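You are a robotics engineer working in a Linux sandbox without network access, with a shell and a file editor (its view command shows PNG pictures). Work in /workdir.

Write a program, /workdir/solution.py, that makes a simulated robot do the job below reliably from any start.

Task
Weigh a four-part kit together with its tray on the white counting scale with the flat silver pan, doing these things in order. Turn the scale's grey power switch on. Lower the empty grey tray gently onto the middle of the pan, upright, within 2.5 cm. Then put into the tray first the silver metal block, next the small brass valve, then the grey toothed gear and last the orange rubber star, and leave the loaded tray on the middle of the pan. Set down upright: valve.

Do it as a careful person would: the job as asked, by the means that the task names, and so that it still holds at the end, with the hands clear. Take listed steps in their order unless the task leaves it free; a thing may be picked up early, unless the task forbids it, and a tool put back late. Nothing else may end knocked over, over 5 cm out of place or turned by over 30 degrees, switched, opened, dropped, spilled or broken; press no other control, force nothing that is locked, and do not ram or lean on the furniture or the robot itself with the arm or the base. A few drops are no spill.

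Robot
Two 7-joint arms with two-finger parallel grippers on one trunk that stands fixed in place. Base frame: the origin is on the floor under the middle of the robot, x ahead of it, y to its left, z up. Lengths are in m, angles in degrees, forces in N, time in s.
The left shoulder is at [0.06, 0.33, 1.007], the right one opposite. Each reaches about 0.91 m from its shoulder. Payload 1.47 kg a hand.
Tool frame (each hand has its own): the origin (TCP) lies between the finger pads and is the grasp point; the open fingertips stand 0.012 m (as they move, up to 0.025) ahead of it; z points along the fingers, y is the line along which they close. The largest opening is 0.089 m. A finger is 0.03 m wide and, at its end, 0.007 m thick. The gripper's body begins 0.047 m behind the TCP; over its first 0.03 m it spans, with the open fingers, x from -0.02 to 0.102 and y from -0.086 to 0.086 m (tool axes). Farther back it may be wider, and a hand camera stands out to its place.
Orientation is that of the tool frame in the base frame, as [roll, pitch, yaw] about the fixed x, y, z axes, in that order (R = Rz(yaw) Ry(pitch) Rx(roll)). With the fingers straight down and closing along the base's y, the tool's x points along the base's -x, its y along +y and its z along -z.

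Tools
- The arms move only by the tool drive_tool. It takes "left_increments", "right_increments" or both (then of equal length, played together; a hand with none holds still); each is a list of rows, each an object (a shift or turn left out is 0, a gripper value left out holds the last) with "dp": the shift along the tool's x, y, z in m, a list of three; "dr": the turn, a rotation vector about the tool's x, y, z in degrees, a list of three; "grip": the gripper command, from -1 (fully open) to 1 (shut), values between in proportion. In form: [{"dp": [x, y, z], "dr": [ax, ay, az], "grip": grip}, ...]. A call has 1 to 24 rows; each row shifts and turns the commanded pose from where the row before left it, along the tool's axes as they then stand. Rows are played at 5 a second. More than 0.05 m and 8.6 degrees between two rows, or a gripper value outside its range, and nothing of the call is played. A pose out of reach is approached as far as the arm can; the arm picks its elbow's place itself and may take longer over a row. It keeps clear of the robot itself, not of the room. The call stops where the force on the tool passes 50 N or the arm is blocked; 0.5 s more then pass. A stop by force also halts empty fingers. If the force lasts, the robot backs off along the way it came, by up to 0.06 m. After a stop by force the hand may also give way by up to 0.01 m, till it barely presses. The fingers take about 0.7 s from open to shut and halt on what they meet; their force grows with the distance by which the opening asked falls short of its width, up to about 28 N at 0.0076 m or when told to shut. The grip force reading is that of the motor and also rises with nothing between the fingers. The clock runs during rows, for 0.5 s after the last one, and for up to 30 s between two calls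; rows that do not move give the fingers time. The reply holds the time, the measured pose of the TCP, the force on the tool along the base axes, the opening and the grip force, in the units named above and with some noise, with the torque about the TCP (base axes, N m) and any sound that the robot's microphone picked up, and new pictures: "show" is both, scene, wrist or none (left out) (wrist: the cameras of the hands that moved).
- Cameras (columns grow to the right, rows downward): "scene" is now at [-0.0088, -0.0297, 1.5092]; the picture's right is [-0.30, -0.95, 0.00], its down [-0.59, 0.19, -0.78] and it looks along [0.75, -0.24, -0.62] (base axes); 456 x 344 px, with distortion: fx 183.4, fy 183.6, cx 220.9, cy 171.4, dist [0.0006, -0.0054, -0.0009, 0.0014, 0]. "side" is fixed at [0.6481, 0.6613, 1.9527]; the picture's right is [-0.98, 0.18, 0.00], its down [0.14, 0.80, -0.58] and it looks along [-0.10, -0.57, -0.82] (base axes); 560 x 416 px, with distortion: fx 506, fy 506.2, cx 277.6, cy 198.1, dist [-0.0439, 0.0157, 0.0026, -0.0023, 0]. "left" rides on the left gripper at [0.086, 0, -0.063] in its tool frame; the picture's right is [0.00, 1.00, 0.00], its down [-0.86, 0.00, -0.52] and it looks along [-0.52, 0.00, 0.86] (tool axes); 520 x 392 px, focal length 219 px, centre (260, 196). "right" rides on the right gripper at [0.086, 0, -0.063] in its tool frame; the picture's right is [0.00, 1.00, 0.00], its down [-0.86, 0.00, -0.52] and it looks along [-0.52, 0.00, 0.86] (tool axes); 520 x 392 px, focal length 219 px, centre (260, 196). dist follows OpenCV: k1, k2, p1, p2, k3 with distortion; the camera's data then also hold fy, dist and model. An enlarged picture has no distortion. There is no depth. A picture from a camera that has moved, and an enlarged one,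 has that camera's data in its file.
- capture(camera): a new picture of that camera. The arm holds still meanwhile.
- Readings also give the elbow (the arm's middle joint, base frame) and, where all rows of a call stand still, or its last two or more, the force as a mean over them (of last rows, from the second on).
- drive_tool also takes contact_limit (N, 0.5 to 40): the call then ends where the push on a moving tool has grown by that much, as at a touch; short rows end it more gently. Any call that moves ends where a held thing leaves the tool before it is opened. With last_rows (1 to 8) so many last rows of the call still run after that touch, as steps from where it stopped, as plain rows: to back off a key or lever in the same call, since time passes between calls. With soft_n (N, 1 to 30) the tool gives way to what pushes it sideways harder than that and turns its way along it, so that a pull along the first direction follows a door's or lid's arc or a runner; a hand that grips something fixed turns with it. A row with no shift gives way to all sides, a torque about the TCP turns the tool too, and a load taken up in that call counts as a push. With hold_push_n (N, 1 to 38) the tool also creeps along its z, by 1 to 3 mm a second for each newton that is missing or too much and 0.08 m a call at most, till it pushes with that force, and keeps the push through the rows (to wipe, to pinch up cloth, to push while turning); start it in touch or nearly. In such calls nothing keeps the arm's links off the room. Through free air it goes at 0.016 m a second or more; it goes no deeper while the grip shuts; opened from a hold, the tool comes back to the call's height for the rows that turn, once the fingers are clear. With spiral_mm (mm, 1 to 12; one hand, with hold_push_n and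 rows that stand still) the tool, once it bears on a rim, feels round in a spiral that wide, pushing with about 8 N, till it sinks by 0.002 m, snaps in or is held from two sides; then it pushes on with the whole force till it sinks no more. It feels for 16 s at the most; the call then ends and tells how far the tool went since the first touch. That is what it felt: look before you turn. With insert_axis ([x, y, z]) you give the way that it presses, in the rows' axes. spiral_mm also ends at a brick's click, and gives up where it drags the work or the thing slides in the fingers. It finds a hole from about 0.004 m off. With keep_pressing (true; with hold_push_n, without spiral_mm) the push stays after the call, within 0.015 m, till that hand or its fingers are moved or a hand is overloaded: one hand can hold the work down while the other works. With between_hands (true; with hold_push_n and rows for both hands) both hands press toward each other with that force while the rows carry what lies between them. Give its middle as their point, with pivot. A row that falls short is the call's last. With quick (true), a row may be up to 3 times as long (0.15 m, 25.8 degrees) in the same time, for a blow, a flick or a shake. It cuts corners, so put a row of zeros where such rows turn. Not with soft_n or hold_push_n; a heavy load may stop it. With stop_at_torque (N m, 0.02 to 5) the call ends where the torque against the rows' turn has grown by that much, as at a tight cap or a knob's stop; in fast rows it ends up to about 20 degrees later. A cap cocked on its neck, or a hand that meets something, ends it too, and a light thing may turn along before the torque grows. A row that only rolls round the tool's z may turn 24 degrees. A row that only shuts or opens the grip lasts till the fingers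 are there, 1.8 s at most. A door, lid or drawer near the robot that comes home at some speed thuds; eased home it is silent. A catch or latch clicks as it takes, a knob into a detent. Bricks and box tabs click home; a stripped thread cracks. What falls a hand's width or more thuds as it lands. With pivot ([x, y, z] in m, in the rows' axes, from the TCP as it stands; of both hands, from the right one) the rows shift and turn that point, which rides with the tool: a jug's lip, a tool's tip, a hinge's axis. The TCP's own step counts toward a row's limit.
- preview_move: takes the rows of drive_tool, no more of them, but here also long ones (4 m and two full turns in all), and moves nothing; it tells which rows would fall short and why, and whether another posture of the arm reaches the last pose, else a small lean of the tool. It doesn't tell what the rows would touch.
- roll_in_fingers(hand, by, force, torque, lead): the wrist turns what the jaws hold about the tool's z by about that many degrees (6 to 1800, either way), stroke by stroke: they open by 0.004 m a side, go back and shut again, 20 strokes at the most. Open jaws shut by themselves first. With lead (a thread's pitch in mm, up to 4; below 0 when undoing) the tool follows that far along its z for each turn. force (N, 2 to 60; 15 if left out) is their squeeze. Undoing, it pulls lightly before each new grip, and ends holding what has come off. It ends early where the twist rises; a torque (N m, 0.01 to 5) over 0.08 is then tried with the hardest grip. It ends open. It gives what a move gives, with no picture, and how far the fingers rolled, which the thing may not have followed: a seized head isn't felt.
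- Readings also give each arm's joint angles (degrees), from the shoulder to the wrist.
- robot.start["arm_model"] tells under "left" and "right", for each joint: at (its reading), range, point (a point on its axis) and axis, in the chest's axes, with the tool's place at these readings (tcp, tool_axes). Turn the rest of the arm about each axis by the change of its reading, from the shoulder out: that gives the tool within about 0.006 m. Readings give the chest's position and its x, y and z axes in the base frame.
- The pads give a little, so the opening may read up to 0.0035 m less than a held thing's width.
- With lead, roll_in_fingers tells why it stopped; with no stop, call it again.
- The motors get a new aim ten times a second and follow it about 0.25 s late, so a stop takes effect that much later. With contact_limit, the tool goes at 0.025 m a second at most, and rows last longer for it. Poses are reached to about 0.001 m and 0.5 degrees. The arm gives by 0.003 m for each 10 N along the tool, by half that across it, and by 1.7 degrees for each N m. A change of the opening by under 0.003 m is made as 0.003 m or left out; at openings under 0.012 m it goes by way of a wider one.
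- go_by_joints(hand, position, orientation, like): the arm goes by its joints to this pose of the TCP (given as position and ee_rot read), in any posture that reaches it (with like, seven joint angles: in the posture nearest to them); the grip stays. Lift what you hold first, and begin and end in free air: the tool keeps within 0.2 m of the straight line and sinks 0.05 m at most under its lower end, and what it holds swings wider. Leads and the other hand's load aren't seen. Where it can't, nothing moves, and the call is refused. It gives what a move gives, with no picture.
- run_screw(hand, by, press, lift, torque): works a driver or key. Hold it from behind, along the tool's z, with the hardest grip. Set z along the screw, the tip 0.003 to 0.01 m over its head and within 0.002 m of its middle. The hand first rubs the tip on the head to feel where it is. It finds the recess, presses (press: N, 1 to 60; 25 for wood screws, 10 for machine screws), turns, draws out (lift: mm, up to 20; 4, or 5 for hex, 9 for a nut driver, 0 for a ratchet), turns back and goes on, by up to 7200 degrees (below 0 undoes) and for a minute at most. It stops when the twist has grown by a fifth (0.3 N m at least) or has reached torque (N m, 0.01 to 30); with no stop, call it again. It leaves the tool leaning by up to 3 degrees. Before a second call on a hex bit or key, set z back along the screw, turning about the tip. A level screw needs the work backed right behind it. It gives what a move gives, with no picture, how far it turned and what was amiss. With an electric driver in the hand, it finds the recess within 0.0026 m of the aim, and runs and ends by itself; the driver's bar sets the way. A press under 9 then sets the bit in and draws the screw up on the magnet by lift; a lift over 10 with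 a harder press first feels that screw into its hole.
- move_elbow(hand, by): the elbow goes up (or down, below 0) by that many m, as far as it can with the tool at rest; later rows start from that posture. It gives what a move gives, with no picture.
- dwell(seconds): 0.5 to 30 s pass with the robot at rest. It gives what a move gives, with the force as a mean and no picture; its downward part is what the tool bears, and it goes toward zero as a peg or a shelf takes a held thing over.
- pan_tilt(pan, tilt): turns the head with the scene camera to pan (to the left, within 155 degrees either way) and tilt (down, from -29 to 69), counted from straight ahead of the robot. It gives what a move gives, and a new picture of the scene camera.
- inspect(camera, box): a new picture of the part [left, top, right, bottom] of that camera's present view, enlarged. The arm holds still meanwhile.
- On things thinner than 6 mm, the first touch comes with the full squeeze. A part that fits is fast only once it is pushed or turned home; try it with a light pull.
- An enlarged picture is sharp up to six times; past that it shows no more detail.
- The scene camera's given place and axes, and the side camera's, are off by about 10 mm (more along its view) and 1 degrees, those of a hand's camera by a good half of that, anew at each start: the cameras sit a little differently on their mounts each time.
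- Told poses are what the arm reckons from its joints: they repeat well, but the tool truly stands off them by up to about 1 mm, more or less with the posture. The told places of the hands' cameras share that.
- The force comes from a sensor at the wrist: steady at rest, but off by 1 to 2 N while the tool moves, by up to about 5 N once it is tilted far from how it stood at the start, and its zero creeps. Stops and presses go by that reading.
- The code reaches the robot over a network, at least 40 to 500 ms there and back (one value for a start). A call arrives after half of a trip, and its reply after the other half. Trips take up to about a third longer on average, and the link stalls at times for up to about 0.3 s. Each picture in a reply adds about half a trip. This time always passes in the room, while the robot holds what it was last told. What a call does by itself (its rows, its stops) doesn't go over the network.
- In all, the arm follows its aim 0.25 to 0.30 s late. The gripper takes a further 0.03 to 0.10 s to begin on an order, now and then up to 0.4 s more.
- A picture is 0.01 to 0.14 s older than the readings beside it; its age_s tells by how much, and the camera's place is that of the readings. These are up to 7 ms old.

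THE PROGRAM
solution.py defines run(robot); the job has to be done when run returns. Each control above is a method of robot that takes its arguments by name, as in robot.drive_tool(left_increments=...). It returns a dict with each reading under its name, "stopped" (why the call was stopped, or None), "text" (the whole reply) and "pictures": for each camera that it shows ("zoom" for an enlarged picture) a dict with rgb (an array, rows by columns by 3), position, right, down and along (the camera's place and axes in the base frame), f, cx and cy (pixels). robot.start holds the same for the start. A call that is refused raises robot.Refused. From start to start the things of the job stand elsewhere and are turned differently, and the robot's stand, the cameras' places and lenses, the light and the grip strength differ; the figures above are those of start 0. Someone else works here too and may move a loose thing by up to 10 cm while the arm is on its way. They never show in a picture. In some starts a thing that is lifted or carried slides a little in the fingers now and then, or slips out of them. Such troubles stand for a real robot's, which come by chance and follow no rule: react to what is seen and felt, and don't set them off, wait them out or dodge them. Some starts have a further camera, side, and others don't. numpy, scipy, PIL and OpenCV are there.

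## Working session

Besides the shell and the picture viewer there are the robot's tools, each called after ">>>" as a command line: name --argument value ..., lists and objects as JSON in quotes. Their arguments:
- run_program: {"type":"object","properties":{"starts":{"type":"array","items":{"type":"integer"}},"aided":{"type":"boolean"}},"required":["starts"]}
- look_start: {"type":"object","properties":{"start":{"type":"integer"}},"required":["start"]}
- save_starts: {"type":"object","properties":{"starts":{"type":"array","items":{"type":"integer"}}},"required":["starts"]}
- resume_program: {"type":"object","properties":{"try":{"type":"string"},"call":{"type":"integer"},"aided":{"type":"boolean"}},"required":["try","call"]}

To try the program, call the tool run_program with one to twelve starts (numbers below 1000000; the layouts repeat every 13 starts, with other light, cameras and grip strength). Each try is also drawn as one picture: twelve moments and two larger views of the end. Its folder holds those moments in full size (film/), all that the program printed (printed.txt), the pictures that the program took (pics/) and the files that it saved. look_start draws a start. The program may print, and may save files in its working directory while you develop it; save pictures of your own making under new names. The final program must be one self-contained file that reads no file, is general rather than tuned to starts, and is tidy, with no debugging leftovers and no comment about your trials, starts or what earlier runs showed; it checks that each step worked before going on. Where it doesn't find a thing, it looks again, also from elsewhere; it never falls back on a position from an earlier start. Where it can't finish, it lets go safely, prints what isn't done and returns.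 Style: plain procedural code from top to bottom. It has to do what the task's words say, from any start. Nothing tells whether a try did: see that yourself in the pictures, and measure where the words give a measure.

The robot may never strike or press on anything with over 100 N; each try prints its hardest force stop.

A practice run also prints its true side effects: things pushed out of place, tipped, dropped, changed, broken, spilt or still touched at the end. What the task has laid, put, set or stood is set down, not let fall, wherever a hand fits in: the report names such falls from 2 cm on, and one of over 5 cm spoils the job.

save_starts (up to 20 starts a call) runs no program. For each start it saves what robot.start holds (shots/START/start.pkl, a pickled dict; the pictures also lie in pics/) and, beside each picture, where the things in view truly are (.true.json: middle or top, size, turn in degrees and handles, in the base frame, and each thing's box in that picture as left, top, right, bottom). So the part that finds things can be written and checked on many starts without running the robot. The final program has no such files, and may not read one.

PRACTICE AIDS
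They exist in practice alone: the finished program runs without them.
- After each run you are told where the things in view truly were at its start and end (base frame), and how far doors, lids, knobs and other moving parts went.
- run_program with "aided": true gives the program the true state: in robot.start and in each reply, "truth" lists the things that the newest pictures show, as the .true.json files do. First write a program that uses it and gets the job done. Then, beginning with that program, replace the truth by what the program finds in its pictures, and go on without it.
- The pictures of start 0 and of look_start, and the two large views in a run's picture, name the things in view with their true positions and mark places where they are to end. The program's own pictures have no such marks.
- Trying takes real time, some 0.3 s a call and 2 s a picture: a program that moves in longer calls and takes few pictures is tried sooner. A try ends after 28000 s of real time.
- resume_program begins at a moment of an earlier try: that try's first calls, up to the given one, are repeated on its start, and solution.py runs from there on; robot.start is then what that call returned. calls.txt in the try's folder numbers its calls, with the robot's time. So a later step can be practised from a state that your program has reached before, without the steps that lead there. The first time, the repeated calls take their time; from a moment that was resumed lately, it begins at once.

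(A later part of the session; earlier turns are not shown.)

```bash
cd /workdir; cat src/1_shapes.py src/2_motion.py
```

```text
"""Weigh a four-part kit with its tray on the counting scale.

Lengths are in m and angles in degrees. Things are found by matching their outlines in the hand
cameras' pictures, and every move is checked against simple solids of what was found.
"""
import itertools
from collections import namedtuple
from contextlib import suppress
from functools import partial

import cv2
import numpy as np
from scipy.optimize import least_squares
from scipy.spatial.transform import Rotation

HANDS = ("left", "right")
MACHINES = ("scale", "tester")
KIT = ("block", "valve", "gear", "star")
SHOULDER = {"left": np.array([0.06, 0.33, 1.007]), "right": np.array([0.06, -0.33, 1.007])}
AT_REST = np.array([-50, -30, 0, 108, 0, 47, 0])    # the joint angles of a parked arm
UP = np.array([0.0, 0.0, 1.0])
BENCH = 0.8             # height of the work top
TRAVEL = BENCH + 0.22   # lowest height of a hand on its way
PAN = 0.126             # top of the pan above the bench
TRAY_FLOOR = 0.004
WIDEST = 0.0887         # the gripper's largest opening
LET_GO = 0.01           # how much wider the fingers open to let go
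HOVER = 0.075           # how far over a grip or a goal the hand stops for a last look

# How the tool may stand to a thing: its lean, and how far off their middle the pads take it.
STANCES = ([(lean, 0) for lean in range(-24, 49, 8)]
           + [(lean, -0.008) for lean in (16, 24, 32, 40)] + [(-16, 0.008), (-24, 0.008)])

Place = namedtuple("Place", "shape at yaw")     # `at` is the middle of the thing's foot
Sighting = namedtuple("Sighting", "score place")
Grip = namedtuple("Grip", "yaws width low high offset stances rights", defaults=[(0, 0), STANCES, False])
Plan = namedtuple("Plan", "cost hand grip opening pick put goal")

now = {}        # the newest readings
world = {}      # the Place of each thing as it was last seen
set_down = set()    # the things that have been set down at their goal
missed = []     # the feet at which a close view has failed to show a thing


class Trouble(Exception):
    """A step of the job cannot be finished."""


# ---------------------------------------------------------------- what the things are like

def turn(axis, angle):
    return Rotation.from_euler(axis, angle, degrees=True).as_matrix()


def rectangle(half_x, half_y, x=0.0, y=0.0):
    return np.array([(1, 1), (-1, 1), (-1, -1), (1, -1)]) * (half_x, half_y) + (x, y)


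def wheel(count, corners):
    """An outline made of `count` repeats of corners given as (angle, radius)."""
    angle, radius = np.array([(360 * k / count + a, r) for k in range(count) for a, r in corners]).T
    return radius[:, None] * np.column_stack([np.cos(np.radians(angle)), np.sin(np.radians(angle))])


def circle(radius, x=0.0, y=0.0):
    return wheel(24, [(0, radius)]) + (x, y)


def raised(line, height):
    return np.column_stack([line, np.full(len(line), height)])


def lattice(xs, ys, zs):
    return np.array(list(itertools.product(xs, ys, zs)), float)


def cuboid(length, width, height, least, *marks):
    """The block as it lies on one of its faces."""
    return dict(solids=[(0, 0, length / 2, width / 2, 0, height)], deck=(length / 2, width / 2, height),
                outlines=[(height, rectangle(length / 2 - 0.0005, width / 2 - 0.0005), *marks)],
                repeat=360 if marks else 180, least=least,
                grips=[Grip((0, 180), width, height - 0.036, height),
                       Grip((90, 270), length, height - 0.036, height)])


def tipped(name, spin, tilt, width, least, edges=None):
    """A part turned by `spin` about its own axis and then tipped toward x. Its edges are cut into
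    nearly level pieces, and it is gripped across the way that it leans."""
    shape, tip = SHAPES[name], turn("y", tilt) @ turn("z", spin)
    bodies = []
    for x, y, half_x, half_y, radius, top in shape["solids"]:
        rim = circle(radius, x, y) if radius else rectangle(half_x, half_y, x, y)
        bodies.append(np.vstack([raised(rim, 0), raised(rim, top)]) @ tip.T)
    foot = np.r_[bodies[0].mean(0)[:2], bodies[0][:, 2].min()]
    solids = [(*body.mean(0)[:2], *np.ptp(body, axis=0)[:2] / 2, 0, body[:, 2].max())
              for body in [body - foot for body in bodies]]
    height, *lines = shape["outlines"][0]
    pieces = []
    for edge in edges or [raised(np.vstack([line, line[0]]), height) for line in lines]:
        for start, end in zip(edge, edge[1:]):
            cuts = np.linspace(start, end, int(np.linalg.norm(end - start) / 0.004) + 2) @ tip.T - foot
            pieces += zip(cuts, cuts[1:])
    pieces = np.array(pieces)
    heights = pieces[..., 2].mean(1)
    bands = ((heights - heights.min()) / 0.006).astype(int)
    top = solids[0][-1]
    return dict(solids=solids, colour=shape.get("colour"), repeat=360, least=least, askew=True,
                outlines=[(heights[bands == k].mean(), *pieces[bands == k, :, :2]) for k in set(bands)],
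                grips=[Grip((yaw,), width, max(0.003, top / 2 - 0.014), top) for yaw in (0, 180)])


ANY_YAW = tuple(range(0, 360, 10))
TEETH = wheel(18, [(-7, 0.0243), (-2.8, 0.0298), (2.8, 0.0298), (7, 0.0243)])

# solids: upright prisms (x, y, half length, half width, added radius, top).
# deck: a level top that other things may lie on (half length, half width, height).
# outlines: level edges (height, closed lines). repeat: the turn after which they look the same.
# least: how well they must fit a picture. colour: what must show at the first of them.
# grips: the tool's yaws, the width held and the heights between which the pads may bear.
SHAPES = {
    "scale": dict(
        solids=[(0, 0, 0.132, 0.15, 0.01, 0.11), (0, 0, 0.119, 0.139, 0, PAN),
                (-0.147, 0.005, 0.01, 0.011, 0, 0.052), (-0.147, -0.055, 0.01, 0.011, 0, 0.052),
                (-0.157, 0.103, 0.015, 0.015, 0, 0.059)],
        outlines=[(PAN, rectangle(0.119, 0.139))]
        + [(0.003, rectangle(0.0115, 0.0105, x, y)) for x in (-0.1035, 0.1035) for y in (-0.1705, 0.1705)],
        deck=(0.14, 0.16, PAN), repeat=180, least=0.16),
    "tester": dict(
        solids=[(0.01, 0, 0.15, 0.19, 0, 0.116), (0, 0, 0.042, 0.165, 0, 0.35),
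                (0, 0, 0.01, 0.01, 0.055, 0.46), (-0.15, 0.075, 0.02, 0.05, 0, 0.06)],
        outlines=[(0.114, rectangle(0.07, 0.09))]
        + [(0.003, rectangle(0.0115, 0.0105, x, -0.2005)) for x in (-0.1075, 0.1265)],
        deck=(0.15, 0.19, 0.112), repeat=360, least=0.12),
    "silencer": dict(
        solids=[(0, 0, 0.038, 0.052, 0.01, 0.053), (-0.0145, 0.0305, 0, 0, 0.01, 0.063)],
        outlines=[(0.027, rectangle(0.047, 0.0615)), (0.062, circle(0.0065, -0.0145, 0.0305)),
                  (0.053, rectangle(0.028, 0.0175, 0, -0.024))], repeat=360, least=0.22),
    "tray": dict(
        solids=[(x, 0, 0.002, 0.08, 0, 0.04) for x in (-0.098, 0.098)]
        + [(0, y, 0.1, 0.004, 0, 0.04) for y in (-0.08, 0.08)],
        outlines=[(0.04, rectangle(0.1, 0.083), rectangle(0.096, 0.076))],
        deck=(0.096, 0.076, TRAY_FLOOR), repeat=180, least=0.32,
        grips=[Grip((yaw,), 0.004, 0.009, 0.04, (x, 0)) for x in (-0.098, 0.098) for yaw in (90, 270)]
        + [Grip((yaw,), 0.004, 0.009, 0.04, (0, y)) for y in (-0.078, 0.078) for yaw in (0, 180)]),
    "block": cuboid(0.07, 0.05, 0.045, 0.42, circle(0.004, -0.027, 0.017), circle(0.004, 0.027, 0.017)),
    "block upside down": cuboid(0.07, 0.05, 0.045, 0.56),
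    "block on its side": cuboid(0.07, 0.045, 0.05, 0.56),
    "block on its end": cuboid(0.05, 0.045, 0.07, 0.56),
    "valve": dict(
        solids=[(0, 0, 0, 0, 0.0165, 0.04), (0, 0, 0, 0, 0.019, 0.014), (0, 0, 0, 0, 0.008, 0.058)],
        outlines=[(0.04, circle(0.0147)), (0.056, circle(0.0076))], colour="brass", repeat=0, least=0.33,
        grips=[Grip(ANY_YAW, 0.032, 0.016, 0.04)]),
    "gear": dict(
        solids=[(0, 0, 0, 0, 0.03, 0.018)], outlines=[(0.012, TEETH), (0.018, circle(0.0135))],
        repeat=20, least=0.21, grips=[Grip(ANY_YAW, 0.059, 0.0025, 0.012)]),
    "gear upside down": dict(
        solids=[(0, 0, 0, 0, 0.03, 0.018)], outlines=[(0.018, TEETH)],
        repeat=20, least=0.21, grips=[Grip(ANY_YAW, 0.059, 0.0025, 0.018)]),
    "star": dict(
        solids=[(0, 0, 0, 0, 0.022, 0.014)],
        outlines=[(0.014, wheel(6, [(-19, 0.011), (-9, 0.022), (9, 0.022), (19, 0.011)]))],
        colour="red", repeat=60, least=0.28,
        grips=[Grip(tuple(y + d for y in range(0, 360, 60) for d in (-10, 0, 10)), 0.041, 0.0025, 0.014)]),
}

# The edges that a tipped valve turns upward: of its six-sided foot, its body, its stem and its cap.
HALF_FOOT, HALF_RIM = wheel(6, [(90, 0.019)])[:4], circle(1.0)[6:19:2]
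VALVE_EDGES = ([raised(HALF_FOOT, z) for z in (0, 0.014)]
               + [lattice([x], [y], [0, 0.014]) for x, y in HALF_FOOT]
               + [raised(r * HALF_RIM, z) for r, z in ((0.0152, 0.0175), (0.0147, 0.04), (0.0076, 0.0555))]
               + [lattice([0], [y], [0.018, 0.038]) for y in (-0.0158, 0.0158)]
               + [lattice([0], [y], [0.042, 0.053]) for y in (-0.003, 0.003)])
VALVE_BASE = np.array([-0.02, 0.0, 0.0165])     # the middle of a fallen valve's base
SHAPES["fallen valve"] = tipped("valve", 0, 90, 0.032, 0.22, VALVE_EDGES)
SHAPES["fallen valve"]["grips"] += (
    [Grip((yaw,), 0.052, 0.004, 0.033, (0.008, 0)) for yaw in (90, 270)]
    + [Grip((0,), 0.032, 0.004, 0.033, (0.014, 0), [(-30, 0), (-22, 0)], rights=True),
       Grip((180,), 0.032, 0.004, 0.033, (0.014, 0), [(58, 0), (66, 0)], rights=True)])

# The ways in which a thing may lie flat, and those in which it may lean on something.
WAYS_TO_LIE = {"block": ("block", "block upside down", "block on its side", "block on its end"),
               "valve": ("valve", "fallen valve"), "gear": ("gear", "gear upside down")}
LEANING = {"block": [tipped("block", spin, tilt, width, 0.42) for tilt in (12, 24, 36)
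                     for spin, width in ((0, 0.05), (90, 0.07), (180, 0.05), (270, 0.07))],
           "valve": [tipped("valve", 0, tilt, 0.032, 0.18, VALVE_EDGES) for tilt in (70, 50, 30)],
           "gear": [tipped("gear", 0, tilt, 0.059, 0.16) for tilt in (12, 22, 32, 42)],
           "star": [tipped("star", spin, tilt, 0.041, 0.28) for tilt in (15, 30, 45, 60) for spin in (0, 30)]}
WAYS_TO_LEAN = {name: ["leaning %s %d" % (name, k) for k in range(len(ways))] for name, ways in LEANING.items()}
SHAPES.update(pair for name in KIT for pair in zip(WAYS_TO_LEAN[name], LEANING[name]))

# Patches of the work place in the scale's frame as (colour, weight, points): the scale's top and
# panel, the pad and panel of the tester beside it, the bench top, and the gap before its edge.
WORK_PLACE = [("white", 2, lattice(np.linspace(-0.12, 0.12, 7), np.linspace(-0.14, 0.14, 7), [0.12])),
              ("blue", 1, lattice([-0.141], np.linspace(-0.12, 0.06, 5), np.linspace(0.025, 0.09, 5))),
              ("red", 1, lattice(np.linspace(-0.02, 0.1, 5), np.linspace(0.58, 0.74, 5), [0.114])),
              ("blue", 1, lattice([-0.101], np.linspace(0.55, 0.8, 5), np.linspace(0.025, 0.09, 5))),
              ("teal", 1, lattice(np.linspace(-0.12, 0.08, 5), np.linspace(0.19, 0.44, 5), [0])),
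              ("teal", 1, lattice(np.linspace(-0.225, -0.16, 6), np.linspace(-0.1, 0.8, 8), [0])),
              ("teal", -1, lattice(np.linspace(-0.36, -0.27, 6), np.linspace(-0.1, 0.8, 8), [0]))]
TESTER = (0.04, 0.66, 0)    # about where the tester's pad is

# The power switch in the scale's frame: where its axis meets the front panel, and its blade.
SWITCH = np.array([-0.142, 0.103, 0.043])
BLADE = Grip((0, 180), 0.012, 0.011, 0.03)
OFF, ON = -45, 45
SWITCH_OPENING = 0.028
SWITCH_STANCES = ((180, 60), (180, 67), (180, 50), (0, -41), (0, -33), (0, -25))     # yaw and lean

# Where in the tray each part goes by preference, along the scale's axes: the tall ones at the back.
TRAY_SPOTS = {"block": (0.042, -0.046), "valve": (0.048, 0.046), "gear": (-0.026, 0.04),
              "star": (-0.036, -0.042)}


def wrap(angle):
    return (angle + 180) % 360 - 180


def heading(vector):
    return np.degrees(np.arctan2(vector[..., 1], vector[..., 0]))


def on(place, local):
    """Points given in a thing's own frame, in the base frame."""
    return place.at + np.asarray(local, float) @ turn("z", place.yaw).T


def within(place, points):
    """Points given in the base frame, in a thing's own frame."""
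    return (points - place.at) @ turn("z", place.yaw)


def distance_to(points, places):
    """How far each point is from the nearest solid. The solids reach down without end, so a
    point that is clear of them can be reached from straight above."""
    nearest = np.ones(points.shape[:-1], np.float32)
    for place in places:
        local = within(place, points.reshape(-1, 3)).astype(np.float32).T
        for x, y, half_x, half_y, radius, top in SHAPES[place.shape]["solids"]:
            dx, dy, dz = abs(local[0] - x) - half_x, abs(local[1] - y) - half_y, local[2] - top
            side = np.hypot(dx.clip(0), dy.clip(0)) + np.maximum(dx, dy).clip(None, 0) - radius
            gap = np.hypot(side.clip(0), dz.clip(0)) + np.maximum(side, dz).clip(None, 0)
            nearest = np.minimum(nearest, gap.reshape(nearest.shape))
    return nearest


def is_askew(shape):
    return SHAPES[shape].get("askew", False)


def top_of(place):
    return place.at[2] + max(solid[-1] for solid in SHAPES[place.shape]["solids"])


def others(name=None):
    return [place for key, place in world.items() if key != name]


def higher_than(height, places):
    return [place for place in places if top_of(place) > height + 0.003]

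# ---------------------------------------------------------------- the hand and the arm

def tool_axes(yaw, lean=0.0):
    """Fingers down with the camera's side toward `yaw`, then leant so that they point that way."""
    return turn("z", yaw) @ turn("y", -lean) @ np.diag([1.0, -1.0, -1.0])


def fingertip(opening):
    """How far the fingertips stand ahead of the TCP; they swing on links as they close."""
    return np.sqrt(0.055 ** 2 - (opening / 2 - 0.0089) ** 2) - 0.03


def hand_points(opening):
    """Points on the gripper's skin, in the tool frame."""
    tip, half = fingertip(opening), opening / 2
    across = np.linspace(-0.016, 0.016, 5)
    knuckle = np.linspace((half + 0.018, tip - 0.04), (0.053 + 0.37 * opening, tip - 0.071), 5)
    one_side = [lattice(across, [half, half + 0.007], [tip]),
                lattice(across[::2], [half + 0.013], tip - np.array([0.01, 0.02, 0.03, 0.04])),
                lattice(across[::4], [half], tip - np.array([0.012, 0.025, 0.04])),
                [(x, y, z) for x in (-0.007, 0.007) for y, z in knuckle]]
    for z in np.linspace(-0.047, -0.15, 6):
        thick = np.interp(-z, (0.047, 0.15), (0.023, 0.038))
        one_side += [lattice([-thick, thick], [0.008, 0.025, 0.042], [z]), lattice([0], [0.052], [z])]
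    one_side += [lattice([0], [0.008, 0.028], [-0.047]),
                 lattice([-0.057], [0.015], [-0.08, -0.1, -0.125]),
                 [(x, 0.014, z) for x, z in ((0.078, -0.076), (0.095, -0.061), (0.108, -0.083))]]
    points = np.vstack(one_side)
    return np.vstack([points, points * (1, -1, 1)])


def arm_line(hand, at, axes):
    """The wrist's joint centre, and points along the wrist and the forearm with the elbow up."""
    z = axes[..., 2]
    neck = at - 0.247 * z
    inward = SHOULDER[hand] + 0.25 * UP - neck
    inward = inward - z * (inward * z).sum(-1, keepdims=True)
    wrist = neck + 0.076 * inward / np.linalg.norm(inward, axis=-1, keepdims=True)
    elbow = (wrist + SHOULDER[hand]) / 2 + 0.1 * UP
    line = [at - 0.19 * z, neck] + [wrist + k * (elbow - wrist) for k in (0, 0.2, 0.4, 0.6)]
    return wrist, np.stack(line, -2)


def stretch(hand, at, axes):
    return np.linalg.norm(arm_line(hand, at, axes)[0] - SHOULDER[hand], axis=-1)


def in_reach(hand, at, axes, shortest=0.22):
    """A quick estimate; the robot's own preview has the last word."""
    length = stretch(hand, at, axes)
    return (length > shortest) & (length < 0.638) & (abs(twist(hand, at, axes)) < 160)


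def twist(hand, at, axes):
    """The tool's yaw counted from the arm's direction, which is about what the last joint reads."""
    yaw = np.arctan2(axes[..., 1, 0] + axes[..., 0, 1], axes[..., 0, 0] - axes[..., 1, 1])
    return wrap(np.degrees(yaw) - heading(at - SHOULDER[hand]))


def clearance(hand, at, axes, points, places):
    """The least gap between the things and the arm with these tool points, for each pose."""
    gap = distance_to(at[..., None, :] + points @ np.swapaxes(axes, -1, -2), places).min(-1)
    thickness = np.array([0.042, 0.046, 0.06, 0.06, 0.06, 0.06])
    return np.minimum(gap, (distance_to(arm_line(hand, at, axes)[1], places) - thickness).min(-1))


# ---------------------------------------------------------------- moving

def ask(robot, control, **arguments):
    reply = getattr(robot, control)(**arguments)
    now.update(reply)
    return reply


def pose(hand):
    return np.array(now[hand + "_position"]), turn("xyz", now[hand + "_ee_rot"])


def opening_of(hand):
    return now[hand + "_opening"]


def joints_of(hand):
    return now[hand + "_joint angles"]


def is_near(hand, goal):
    at, axes = pose(hand)
    return np.linalg.norm(at - goal[0]) < 0.01 and Rotation.from_matrix(axes.T @ goal[1]).magnitude() < 0.15


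def spin_between(axes, next_axes):
    return Rotation.from_matrix(axes.T @ next_axes).as_rotvec(degrees=True)


def divided(start, poses, step, swing):
    """The straight lines from start through the poses, in steps no longer than these."""
    way = []
    for (at, axes), (next_at, next_axes) in zip([start] + poses, poses):
        spin = spin_between(axes, next_axes)
        count = int(max(np.linalg.norm(next_at - at) / step, np.linalg.norm(spin) / swing)) + 1
        way += [(at + share * (next_at - at), axes @ Rotation.from_rotvec(share * spin, degrees=True).as_matrix())
                for share in np.arange(1, count + 1) / count]
    return way


def rows_through(hand, poses, step, swing):
    way = divided(pose(hand), poses, step, swing)
    return [{"dp": ((next_at - at) @ axes).tolist(), "dr": spin_between(axes, next_axes).tolist()}
            for (at, axes), (next_at, next_axes) in zip([pose(hand)] + way, way)]


def drive(robot, hand, poses, step=0.045, swing=8.0, **options):
    """Goes through the poses in straight lines; where the arm falls short, the elbow is moved to
    free its joints. Returns why the last pose wasn't reached, or None."""
    way, nudges = divided(pose(hand), poses, step, swing), [0.2, -0.04, -0.04]
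    while way:
        part, way = way[:20], way[20:]
        rows = rows_through(hand, part, 0.049, 8.5) + [{"dp": [0, 0, 0]}] * 2
        if ask(robot, "drive_tool", **{hand + "_increments": rows}, **options)["stopped"]:
            return now["stopped"]
        if not is_near(hand, part[-1]):
            at, axes = pose(hand)
            misses = [np.linalg.norm(p - at) + np.linalg.norm(spin_between(axes, a)) / 200 for p, a in part]
            if not nudges or min(misses) > 0.06:
                return "the arm fell short"
            ask(robot, "move_elbow", hand=hand, by=nudges.pop(0))
            way = part[np.argmin(misses):] + way
    return None


def shift(robot, hand, by, step=0.02, **options):
    at, axes = pose(hand)
    return drive(robot, hand, [(at + by, axes)], step, **options)


def set_fingers(robot, hand, opening):
    command = float(np.clip(1 - 2 * opening / WIDEST, -1, 1))
    ask(robot, "drive_tool", **{hand + "_increments": [{"grip": command}] * 2})


def playable(robot, hand, poses):
    """Whether the arm can follow these poses from where it is."""
    rows = rows_through(hand, poses, 2.0, 100.0)
    try:
        return "fall short" not in robot.preview_move(**{hand + "_increments": rows})["text"]
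    except robot.Refused:
        return False


def between(hand, start, goal, count):
    """Poses on the straight line to the goal, turning the way round that the last joint allows."""
    ends = []
    for at, axes in (start, goal):
        angle = twist(hand, at, axes)
        if np.allclose(axes, pose(hand)[1]) and np.allclose(at[:2], pose(hand)[0][:2]):
            joint = joints_of(hand)[6] * (1 if hand == "left" else -1)
            angle = joint + wrap(angle - joint)
        yaw = angle + heading(at - SHOULDER[hand])
        tilt = Rotation.from_matrix(tool_axes(yaw).T @ axes).as_rotvec()
        ends.append(np.r_[at, yaw, tilt])
    return [(p[:3], tool_axes(p[3]) @ Rotation.from_rotvec(p[4:]).as_matrix())
            for p in np.linspace(*ends, count + 1)[1:]]


def climb(hand, start, height=TRAVEL):
    """Poses from start straight up to the height, drawing in where the arm would be too short."""
    (at, axes), poses = start, [start]
    for z in np.arange(at[2], height, 0.025):
        at = np.r_[at[:2], min(z + 0.025, height)]
        while stretch(hand, at, axes) > 0.636:
            at = at + 0.004 * (SHOULDER[hand] - at) * (1, 1, 0)
        poses.append((at, axes))
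    return poses


def straightened(poses):
    """The same way without the poses that lie on a straight line between their neighbours."""
    bends = [b for a, b, c in zip(poses, poses[1:], poses[2:])
             if np.linalg.norm(np.cross(b[0] - a[0], c[0] - b[0])) > 1e-5]
    return bends + poses[-1:]


def route(hand, start, goal, points, places):
    """Poses from start up, across and down to the goal, going higher or drawing in toward the
    robot where something is in the way. None if there is no such way."""
    def gaps(poses, places):
        return clearance(hand, *map(np.array, zip(*poses)), points, places)

    tall = higher_than(TRAVEL, places)
    for pull, rise in itertools.product((0, 0.2, 0.4), (0, 0.02, 0.04, 0.06)):
        up, down = climb(hand, start, TRAVEL + rise), climb(hand, goal, TRAVEL + rise)
        at, axes = between(hand, up[-1], down[-1], 2)[0]
        via = (at + pull * (SHOULDER[hand] - at) * (1, 1, 0), axes)
        across = between(hand, up[-1], via, 12) + between(hand, via, down[-1], 12)
        if (all(0.21 < stretch(hand, *step) < 0.645 for step in across)
                and gaps(across, places).min() > min(0.022, gaps([up[-1], down[-1]], tall).min() - 0.002)
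                and all(g.min() > min(0.01, g[0] - 0.002) for g in (gaps(up, places), gaps(down, places)))):
            return straightened(up) + across[5::6] + straightened(down[::-1])
    return None


def way_to(hand, goal):
    return route(hand, pose(hand), goal, hand_points(WIDEST), others())


def is_wound_up(hand):
    joints = joints_of(hand)
    return joints[5] < -40 or (np.abs(joints[:5:2]) > (135, 110, 115)).any()


def pose_at(hand, joints):
    """The tool's pose at these joint angles, by the robot's model of its arm."""
    model = now["arm_model"][hand]
    at, axes = np.array(model["tcp"]), np.transpose(model["tool_axes"])
    for k in range(6, -1, -1):
        spin = Rotation.from_rotvec((joints[k] - model["at"][k]) * np.array(model["axis"][k]), degrees=True)
        at, axes = model["point"][k] + spin.apply(at - model["point"][k]), spin.as_matrix() @ axes
    return at + now["chest position"], axes


def park(robot, hand):
    """Takes the hand out to its own side, higher than anything on the bench. An arm that has wound
    itself up is unwound by its joints only there, because the tool swings wide in that."""
    rest = pose_at(hand, AT_REST)
    if not is_near(hand, rest):
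        drive(robot, hand, way_to(hand, rest) or climb(hand, pose(hand)))
        ask(robot, "move_elbow", hand=hand, by=0.2)
    if is_near(hand, rest):
        for share in (1, 0.5, 1):
            like = joints_of(hand) + share * (AT_REST - joints_of(hand))
            at, axes = pose_at(hand, like)
            if (is_wound_up(hand) or not is_near(hand, rest)) and at[2] >= rest[0][2] - 0.01:
                with suppress(robot.Refused):
                    ask(robot, "go_by_joints", hand=hand, position=at.tolist(), like=like.tolist(),
                        orientation=Rotation.from_matrix(axes).as_euler("xyz", degrees=True).tolist())


def ease_arm(robot, hand):
    """Brings the elbow back up, from where the arm moves on most freely."""
    ask(robot, "move_elbow", hand=hand, by=0.2)
    if is_wound_up(hand):
        park(robot, hand)


def make_way_for(robot, hand):
    park(robot, "right" if hand == "left" else "left")
```

```bash
cd /workdir; cat src/3_vision.py src/4_find.py src/5_look.py
```

```text
# ---------------------------------------------------------------- pictures

CAMERA = np.array([0.086, 0.0, -0.063])     # a hand camera's place in the tool frame
GAZE = np.array([-0.38, 0.0, 0.925])        # the middle of what it sees past the fingers
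mounts = {}                                 # each hand camera's measured shift and turn


def as_view(picture, camera):
    """A picture with its camera's data and a mask of where it shows the room, not the hand."""
    view = dict(camera=camera, rgb=picture["rgb"], position=np.array(picture["position"]),
                axes=np.column_stack([picture[key] for key in ("right", "down", "along")]),
                lens=np.array([[picture["f"], 0, picture["cx"] - 0.5],
                               [0, picture.get("fy", picture["f"]), picture["cy"] - 0.5], [0, 0, 1]]),
                mask=np.ones(picture["rgb"].shape[:2], np.uint8))
    if "dist" in picture:
        view["rgb"] = cv2.undistort(view["rgb"], view["lens"], np.array(picture["dist"]))
    if camera in HANDS:
        at, axes = pose(camera)
        points = hand_points(opening_of(camera))
        points = points[(points[:, 2] > -0.065) & (points[:, 0] < 0.03) & (abs(points[:, 1]) >= opening_of(camera) / 2)]
        for side in (1, -1):
            pixels = project(view, at + points[side * points[:, 1] > 0] @ axes.T)
            cv2.fillConvexPoly(view["mask"], cv2.convexHull(pixels.astype(np.int32)), 0)
        view["mask"][-30:] = 0
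        view["mask"] = cv2.erode(view["mask"], np.ones((21, 21), np.uint8))
    return view


def camera_pose(view, mount=None):
    mount = mounts.get(view["camera"], np.zeros(6)) if mount is None else mount
    return (view["position"] + view["axes"] @ mount[:3],
            view["axes"] @ Rotation.from_rotvec(mount[3:]).as_matrix())


def project(view, points):
    position, axes = camera_pose(view)
    pixels = (points - position) @ axes @ view["lens"].T
    return pixels[..., :2] / pixels[..., 2:].clip(1e-3)


def sampled(view, image, points):
    """The image's values where the view shows these points, and 0 where it doesn't."""
    x, y = np.moveaxis(project(view, points).round().clip(-1, image.shape[::-1]).astype(int), -1, 0)
    return np.pad(image * view["mask"], (0, 1))[y, x]


def flattened(view, corner, across, down, size):
    """The picture redrawn on a plane, pixel (i, j) at corner + i * across + j * down, and a mask
    of where it is seen."""
    position, axes = camera_pose(view)
    to_picture = view["lens"] @ axes.T @ np.column_stack([across, down, corner - position])
    image = cv2.warpPerspective(view["rgb"], to_picture, size, flags=cv2.WARP_INVERSE_MAP | cv2.INTER_CUBIC,
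                                borderMode=cv2.BORDER_REPLICATE)
    seen = cv2.warpPerspective(view["mask"], to_picture, size, flags=cv2.WARP_INVERSE_MAP)
    depth = to_picture[2, 0] * np.arange(size[0]) + to_picture[2, 1] * np.arange(size[1])[:, None]
    return image, (seen > 0) & (depth + to_picture[2, 2] > 0.02)


def photograph(robot, camera):
    return as_view(ask(robot, "capture", camera=camera)["pictures"][camera], camera)


def look_at(robot, hand, target, eye, yaw):
    """A view of the target from as near to `eye` and `yaw` as the hand can go, or None."""
    inward = (SHOULDER[hand] - eye) * (1, 1, 0) / np.linalg.norm((SHOULDER[hand] - eye)[:2])
    options = lattice(np.arange(-0.12, 0.36, 0.04), np.arange(-120, 121, 20), np.arange(0, 71, 10))
    eyes = eye + options[:, :1] * inward
    axes = tool_axes(yaw + options[:, 1], options[:, 2])
    at = eyes - axes @ CAMERA
    sight = (target - eyes) / np.linalg.norm(target - eyes, axis=1, keepdims=True)
    askew = np.degrees(np.arccos(((axes @ GAZE) * sight).sum(1).clip(-1, 1)))
    cost = abs(options[:, 0]) / 0.04 + abs(options[:, 1]) / 30 + (askew / 12) ** 2 + (options[:, 2] / 45) ** 4
    usable = (askew < 30) & in_reach(hand, at, axes, 0.31) & (at[:, 2] > BENCH + 0.09)
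    usable &= clearance(hand, at, axes, hand_points(WIDEST), others()) > 0.04
    if usable.any():
        make_way_for(robot, hand)
    for k in [k for k in np.argsort(cost) if usable[k]][:12]:
        way = way_to(hand, (at[k], axes[k]))
        if way and playable(robot, hand, way):
            drive(robot, hand, way)
            view = photograph(robot, hand)
            ease_arm(robot, hand)
            return view
    return None


def landmarks(view):
    """Rays to the corners and marks in a view, in the camera's axes, and their descriptions."""
    position, axes = camera_pose(view)
    corner, steps = np.r_[position[:2] - 0.4, BENCH + 0.02], 0.0008 * np.eye(3)[:2]
    image, seen = flattened(view, corner, *steps, (1000, 1000))
    sift = cv2.SIFT_create(1200, contrastThreshold=0.02, enable_precise_upscale=True)
    found = sift.detect(image, cv2.erode(seen.astype(np.uint8), np.ones((11, 11), np.uint8)))
    upright = {p.pt: cv2.KeyPoint(*p.pt, p.size, 0, p.response, p.octave) for p in found if p.size < 12}
    found, descriptions = sift.compute(image, list(upright.values()))
    rays = (corner + np.array([p.pt for p in found]).reshape(-1, 2) @ steps - position) @ axes
    return rays / np.linalg.norm(rays, axis=1, keepdims=True), descriptions


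def calibrate(views):
    """Measures how the hand cameras truly sit: rays to the same mark must meet. False if the
    views share too few marks for that."""
    marks = [landmarks(view) for view in views]
    pairs, rays = [], []
    for i, j in itertools.combinations(range(len(views)), 2):
        apart = np.linalg.norm(views[i]["position"] - views[j]["position"])
        if 0.03 < apart < 0.5 and min(len(marks[i][0]), len(marks[j][0])) > 1:
            for best, second in cv2.BFMatcher().knnMatch(marks[i][1], marks[j][1], k=2):
                if best.distance < 0.75 * second.distance:
                    pairs.append((i, j))
                    rays.append((marks[i][0][best.queryIdx], marks[j][0][best.trainIdx]))
    if len(pairs) < 100:
        return False
    pairs, rays = np.array(pairs), np.array(rays)

    def misses(values, keep):
        mount = dict(zip(HANDS, values.reshape(2, 6)))
        positions, axes = map(np.array, zip(*[camera_pose(v, mount[v["camera"]]) for v in views]))
        a, b = np.einsum("nkij,nkj->kni", axes[pairs[keep]], rays[keep])
        base = positions[pairs[keep, 1]] - positions[pairs[keep, 0]]
        spread = np.sqrt((np.cross(a, base) ** 2 + np.cross(b, base) ** 2).sum(1))
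        return (np.cross(a, b) * base).sum(1) / spread

    values = np.zeros(12)
    for limit in (0.04, 0.015, 0.005):
        keep = abs(misses(values, slice(None))) < limit
        values = least_squares(lambda v: np.r_[misses(v, keep), 0.1 * v], values, loss="cauchy",
                               f_scale=limit / 4, x_scale=0.01).x
    mounts.update(zip(HANDS, values.reshape(2, 6)))
    return True



# ---------------------------------------------------------------- finding things

def colour_share(view, colour, points):
    """The share of each row of points at which the picture shows this colour."""
    red, green, blue = cv2.split(cv2.blur(view["rgb"], (3, 3)).astype(np.float32) + 10)
    bright = np.maximum(0.85 * green, 1.15 * np.median(green[view["mask"] > 0]))
    shown = {"white": (np.minimum(red, blue) > bright) & (red < 1.2 * green),
             "teal": (green > 1.2 * red) & (blue > 1.12 * red) & (blue < 1.15 * green),
             "blue": (blue > 1.25 * green) & (blue > 1.5 * red),
             "red": red > 1.35 * green,
             "brass": (np.minimum(red, green) > 1.2 * blue) & (red > green) & (red < 1.45 * green)}[colour]
    return sampled(view, shown, points).mean(-1)


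def rough_scale(views):
    """The scale's place to a few centimetres, from the colours of the whole work place."""
    best, spread = np.array([0.55, 0, 0]), np.array([0.55, 0.85, 90])
    for counts in ((29, 43, 37), (9, 9, 9), (9, 9, 9)):
        trials = best + spread * lattice(*[np.linspace(-1, 1, count) for count in counts])
        feet, scores = trials * (1, 1, 0) + BENCH * UP, np.zeros(len(trials))
        for colour, weight, points in WORK_PLACE:
            points = feet[:, None] + points @ turn("z", -trials[:, 2])
            scores += weight * np.mean([colour_share(view, colour, points) for view in views], 0)
        best, spread = trials[scores.argmax()], 2.8 * spread / (np.array(counts) - 1)
    return Sighting(scores.max() / 2.6, Place("scale", feet[scores.argmax()], best[2]))


def edge_field(view, corner, step, size):
    """The edges of a picture redrawn on a level plane, as their doubled direction with a length
    of about 1 on any clear edge, be it faint or strong."""
    image, seen = flattened(view, corner, (step, 0, 0), (0, step, 0), size)
    if not seen.any():
        return None
    image = cv2.GaussianBlur(np.sqrt(image.astype(np.float32) + 10), (0, 0), 0.7)
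    dx, dy = cv2.Scharr(image, -1, 1, 0) / 32, cv2.Scharr(image, -1, 0, 1) / 32
    power = (dx * dx + dy * dy).sum(2)
    level = cv2.dilate(power, np.ones((3, 3))) + 3 * np.median(power[seen]) + 0.001
    return np.dstack([(dx * dx - dy * dy).sum(2), 2 * (dx * dy).sum(2)]) * (seen / level)[..., None]


def edge_points(lines, step):
    """Points along closed lines, each with the line's doubled normal direction and a weight."""
    rows = []
    for corners in lines:
        sides = np.roll(corners, -1, 0) - corners
        lengths = np.linalg.norm(sides, axis=1)
        for corner, side, length in zip(corners, sides, lengths):
            count = int(2 * length / step) + 1
            rows += [(*(corner + side * (k + 0.5) / count), np.radians(2 * heading(side) + 180),
                      length / count / np.sqrt(lengths.sum())) for k in range(count)]
    return np.array(rows)


def stencil(points, yaw, step, half):
    """The edge field that an outline with this yaw would give."""
    pixels = points[:, :2] @ turn("z", yaw)[:2, :2].T / step + half
    angle = points[:, 2] + np.radians(2 * yaw)
    value = np.column_stack([np.cos(angle), np.sin(angle)]) * points[:, 3:]
    image = np.zeros((2 * half + 1, 2 * half + 1, 2), np.float32)
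    for corner in ((0, 0), (0, 1), (1, 0), (1, 1)):
        cell = pixels.astype(int) + corner
        np.add.at(image, (cell[:, 1], cell[:, 0]), value * (1 - abs(pixels - cell)).prod(1, keepdims=True))
    return image


def radius_of(shape):
    return max(np.linalg.norm(np.vstack(lines), axis=1).max() for _, *lines in SHAPES[shape]["outlines"])


def grid_steps(shape):
    """How far apart the places and the yaws are that a search for the shape tries first."""
    step = 0.001 + radius_of(shape) / 80
    return step, np.degrees(1.5 * step / radius_of(shape))


def match(shape, views, middle, cells, step, yaws):
    """How well the shape fits the pictures for each yaw and each place on a level grid round
    `middle`, as [yaw, y, x]; 1 is just enough. Each outline is judged by the views that show it best."""
    outlines = [(height, edge_points(lines, step)) for height, *lines in SHAPES[shape]["outlines"]]
    half = int(radius_of(shape) / step) + 2
    corner, size = middle - (half + cells) * step * np.array([1, 1, 0]), (2 * (half + cells) + 1,) * 2
    fields = {height: [edge_field(view, corner + height * UP, step, size) for view in views]
              for height in dict(outlines)}
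    witnesses = int(np.clip((len(views) + 1) // 2, 1, 3))
    scores = np.zeros((len(yaws), 2 * cells + 1, 2 * cells + 1), np.float32)
    for (k, yaw), (height, points) in itertools.product(enumerate(yaws), outlines):
        image = stencil(points, yaw, step, half)
        fits = [cv2.matchTemplate(field, image, cv2.TM_CCORR) for field in fields[height] if field is not None]
        scores[k] += np.sort(fits, 0)[-witnesses:].sum(0)
    scores /= witnesses * sum(points[:, 3].sum() for _, points in outlines) * SHAPES[shape]["least"]
    return scores


def best_fit(shape, views, middle, reach, step, yaws, weight=None):
    """The best place on the grid, taken as the middle of its peak. `weight` may rate the places."""
    cells = round(reach / step)
    scores = match(shape, views, middle, cells, step, yaws)
    if weight:
        ys, xs = np.nonzero(scores.max(0) > 0.8)
        scores[:, ys, xs] *= weight(middle + step * np.column_stack([xs - cells, ys - cells, 0 * xs]))
    peak = np.array(np.unravel_index(scores.argmax(), scores.shape))
    top = np.argwhere(scores >= scores.max() - 0.1 * abs(scores.max()))
    top = top[(abs(top - peak) <= 3).all(1)]
    k, y, x = np.average(top, 0, scores[tuple(top.T)] - 0.9 * abs(scores.max()) + 1e-6)
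    at = middle + step * np.array([x - cells, y - cells, 0])
    return Sighting(scores.max(), Place(shape, at, np.interp(k, range(len(yaws)), yaws)))


def refined(place, views):
    """The place measured on ever finer grids."""
    step, swing = grid_steps(place.shape)
    while step > 0.001:
        yaws = place.yaw + swing * np.linspace(-1, 1, 9 if SHAPES[place.shape]["repeat"] else 1)
        place = best_fit(place.shape, views, place.at, 3 * step, step / 2, yaws).place
        step, swing = step / 2, swing / 2
    return place


def fit_near(place, views, reach):
    """The best fit within the reach and a few degrees of where a thing is thought to be."""
    step, swing = grid_steps(place.shape)
    return best_fit(place.shape, views, place.at, reach, step, place.yaw + swing * np.arange(-4, 5))


def is_hard_to_see(place):
    """Whether a single close view can't be trusted: the thing lies askew, or such a view has missed
    it here before, though it was then found again."""
    return is_askew(place.shape) or any(np.linalg.norm(place.at - foot) < 0.005 for foot in missed)


def is_there(place, view):
    """Whether as much of a thing as a close view can show is still in its place."""
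    points = np.vstack([raised(edge_points(lines, 0.002)[:, :2], height)
                        for height, *lines in SHAPES[place.shape]["outlines"]])
    in_sight = sampled(view, view["mask"], on(place, points)).mean()
    if in_sight < 0.1 or fit_near(place, [view], 0.003).score > 0.55 * in_sight or is_hard_to_see(place):
        return True
    missed.append(place.at)
    return False


def neighbours(name):
    """What a thing can neither be inside nor, where it has a deck, be under."""
    return [place for key, place in world.items() if key != name and (name in KIT or key in MACHINES)]


def ground(name, points):
    """The height at which the named thing would stand at each of these points."""
    height = np.full(len(points), BENCH)
    for place in neighbours(name):
        half_x, half_y, top = SHAPES[place.shape].get("deck", (0, 0, 0))
        over = (abs(within(place, points)[:, :2]) < (half_x, half_y)).all(1)
        height[over] = np.maximum(height[over], place.at[2] + top)
    return height


def likelihood(name, shape, views, feet):
    """A weight for each of the feet: 0 unless the thing has ground and room there and shows its
    colour, and a little over 1 where it was last."""
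    colour, top = SHAPES[shape].get("colour"), SHAPES[shape]["solids"][0][-1]
    middle, face = (0.6 * top, 0.6 * top) if is_askew(shape) else (0.012, top)
    possible = abs(ground(name, feet) - feet[:, 2]) < 0.001
    possible &= distance_to(feet + middle * UP, neighbours(name)) > 0.005
    if colour:
        points = feet[:, None] + raised(circle(0.011)[::3], face)
        possible &= sum(colour_share(view, colour, points) > 0.2 for view in views) > 0
    if name in world and world[name].shape == shape:
        return np.where(np.linalg.norm(feet - world[name].at, axis=1) < 0.006, 1.2, possible)
    return possible


def locate(name, views, around, reach=0.13, leaning=False):
    """Looks for a thing round a point, on all that it may lie on and in each way that it may lie
    flat, or else lean. Notes its place if it is found."""
    span = np.linspace(-reach, reach, 41)
    levels = sorted(set(ground(name, around + lattice(span, span, [0]))), key=lambda z: abs(z - around[2]))
    shapes = WAYS_TO_LEAN.get(name, []) if leaning else WAYS_TO_LIE.get(name, [name])
    best = Sighting(1.0, None)
    for level, shape in itertools.product(levels, shapes):
        step, swing = grid_steps(shape)
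        yaws = np.arange(0, SHAPES[shape]["repeat"] or 1, swing)
        seen = best_fit(shape, views, np.r_[around[:2], level], reach, step, yaws,
                        partial(likelihood, name, shape, views))
        best = max(best, seen, key=lambda sighting: sighting.score)
        if best.score > 1.15 and (shape == shapes[-1] or not leaning):
            break
    if best.place:
        world[name] = refined(best.place, views)
    return best.place is not None



# ---------------------------------------------------------------- looking over the bench

# Views in the scale's frame: hand, target on the bench, the camera's place, the tool's yaw.
SURVEY = [("right", (0.0, -0.3), (-0.03, -0.3, 0.38), 0),
          ("right", (-0.08, -0.22), (-0.17, -0.28, 0.36), -80),
          ("right", (-0.12, 0.0), (-0.27, -0.05, 0.3), 0),
          ("right", (-0.08, 0.18), (-0.16, 0.12, 0.34), 100),
          ("right", (0.0, 0.28), (-0.02, 0.24, 0.35), 20),
          ("left", (-0.16, 0.58), (-0.25, 0.56, 0.33), 0),
          ("left", (-0.12, 0.4), (-0.2, 0.38, 0.33), 80),
          ("left", (0.03, 0.32), (0.06, 0.3, 0.33), 0),
          ("left", (-0.04, 0.28), (-0.08, 0.24, 0.33), -100),
          ("left", (-0.13, 0.15), (-0.25, 0.17, 0.3), 0)]
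SEARCH = [(-0.05, 0.3, 0), (0, 0, PAN), (-0.19, 0, 0), (0, -0.3, 0), (-0.18, 0.6, 0), (0.2, 0.3, 0)]


def find_work_place(robot):
    """Finds the machines roughly; if the first pictures don't show them, with the arms out of
    the way and the head turned this way and that."""
    score, scale = rough_scale([as_view(picture, camera) for camera, picture in robot.start["pictures"].items()])
    for pan in (0, -45, 45):
        if score < 1:
            for hand in HANDS:
                park(robot, hand)
            head = as_view(ask(robot, "pan_tilt", pan=pan, tilt=45)["pictures"]["scene"], "scene")
            score, scale = rough_scale([head, photograph(robot, "left" if pan > 0 else "right")])
    if score < 1:
        raise Trouble("the scale was not found")
    world.update(scale=scale, tester=Place("tester", on(scale, TESTER), scale.yaw))


def survey(robot):
    """Goes over the bench with both hand cameras and notes where everything stands."""
    find_work_place(robot)
    views = []
    for higher in (0, 0.04):
        scale = world["scale"]
        views += filter(None, (look_at(robot, hand, on(scale, (*target, 0)), on(scale, eye) + higher * UP,
                                       scale.yaw + yaw) for hand, target, eye, yaw in SURVEY))
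        if calibrate(views):
            fits = [fit_near(world[name], views, 0.06) for name in MACHINES]
            if min(fit.score for fit in fits) > 1:
                break
    else:
        raise Trouble("the scale and the tester beside it are not seen clearly")
    world.update((fit.place.shape, refined(fit.place, views)) for fit in fits)
    locate("tray", views, on(world["scale"], (0, -0.3, 0)), 0.25)
    locate("silencer", views, on(world["scale"], (0.1, 0.32, 0)), 0.2)
    for name in KIT:
        locate(name, views, on(world["scale"], (-0.03, 0.3, 0)), 0.37)


def look_round(robot, target):
    """Takes views of a place from three sides, and notes afresh where the things near it stand."""
    hand = min(HANDS, key=lambda hand: np.linalg.norm(target - SHOULDER[hand]))
    outward = heading(target - SHOULDER[hand])
    set_fingers(robot, hand, WIDEST)
    views = [look_at(robot, hand, target, target + turn("z", outward) @ eye, outward + yaw)
             for eye, yaw in [((0, 0, 0.29), 0), ((-0.1, 0.08, 0.29), 40), ((-0.1, -0.08, 0.29), -40)]]
    views = [view for view in views if view]
    for name in ("tray",) + KIT:
        if name in world and np.linalg.norm((world[name].at - target)[:2]) < 0.12:
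            if not locate(name, views, world[name].at):
                del world[name]
    return views


def search(robot, name, likely=None):
    """Looks for a thing where it is likely to be, and then all over the bench."""
    world.pop(name, None)
    targets = [on(world["scale"], spot) for spot in SEARCH]
    for target in targets if likely is None else [likely] + targets:
        views = look_round(robot, target)
        if locate(name, views, target, 0.3) or locate(name, views, target, leaning=True):
            return
    raise Trouble("the %s was not found" % name)


def find_missing(robot, names):
    for name in names:
        if name not in world:
            search(robot, name)
```

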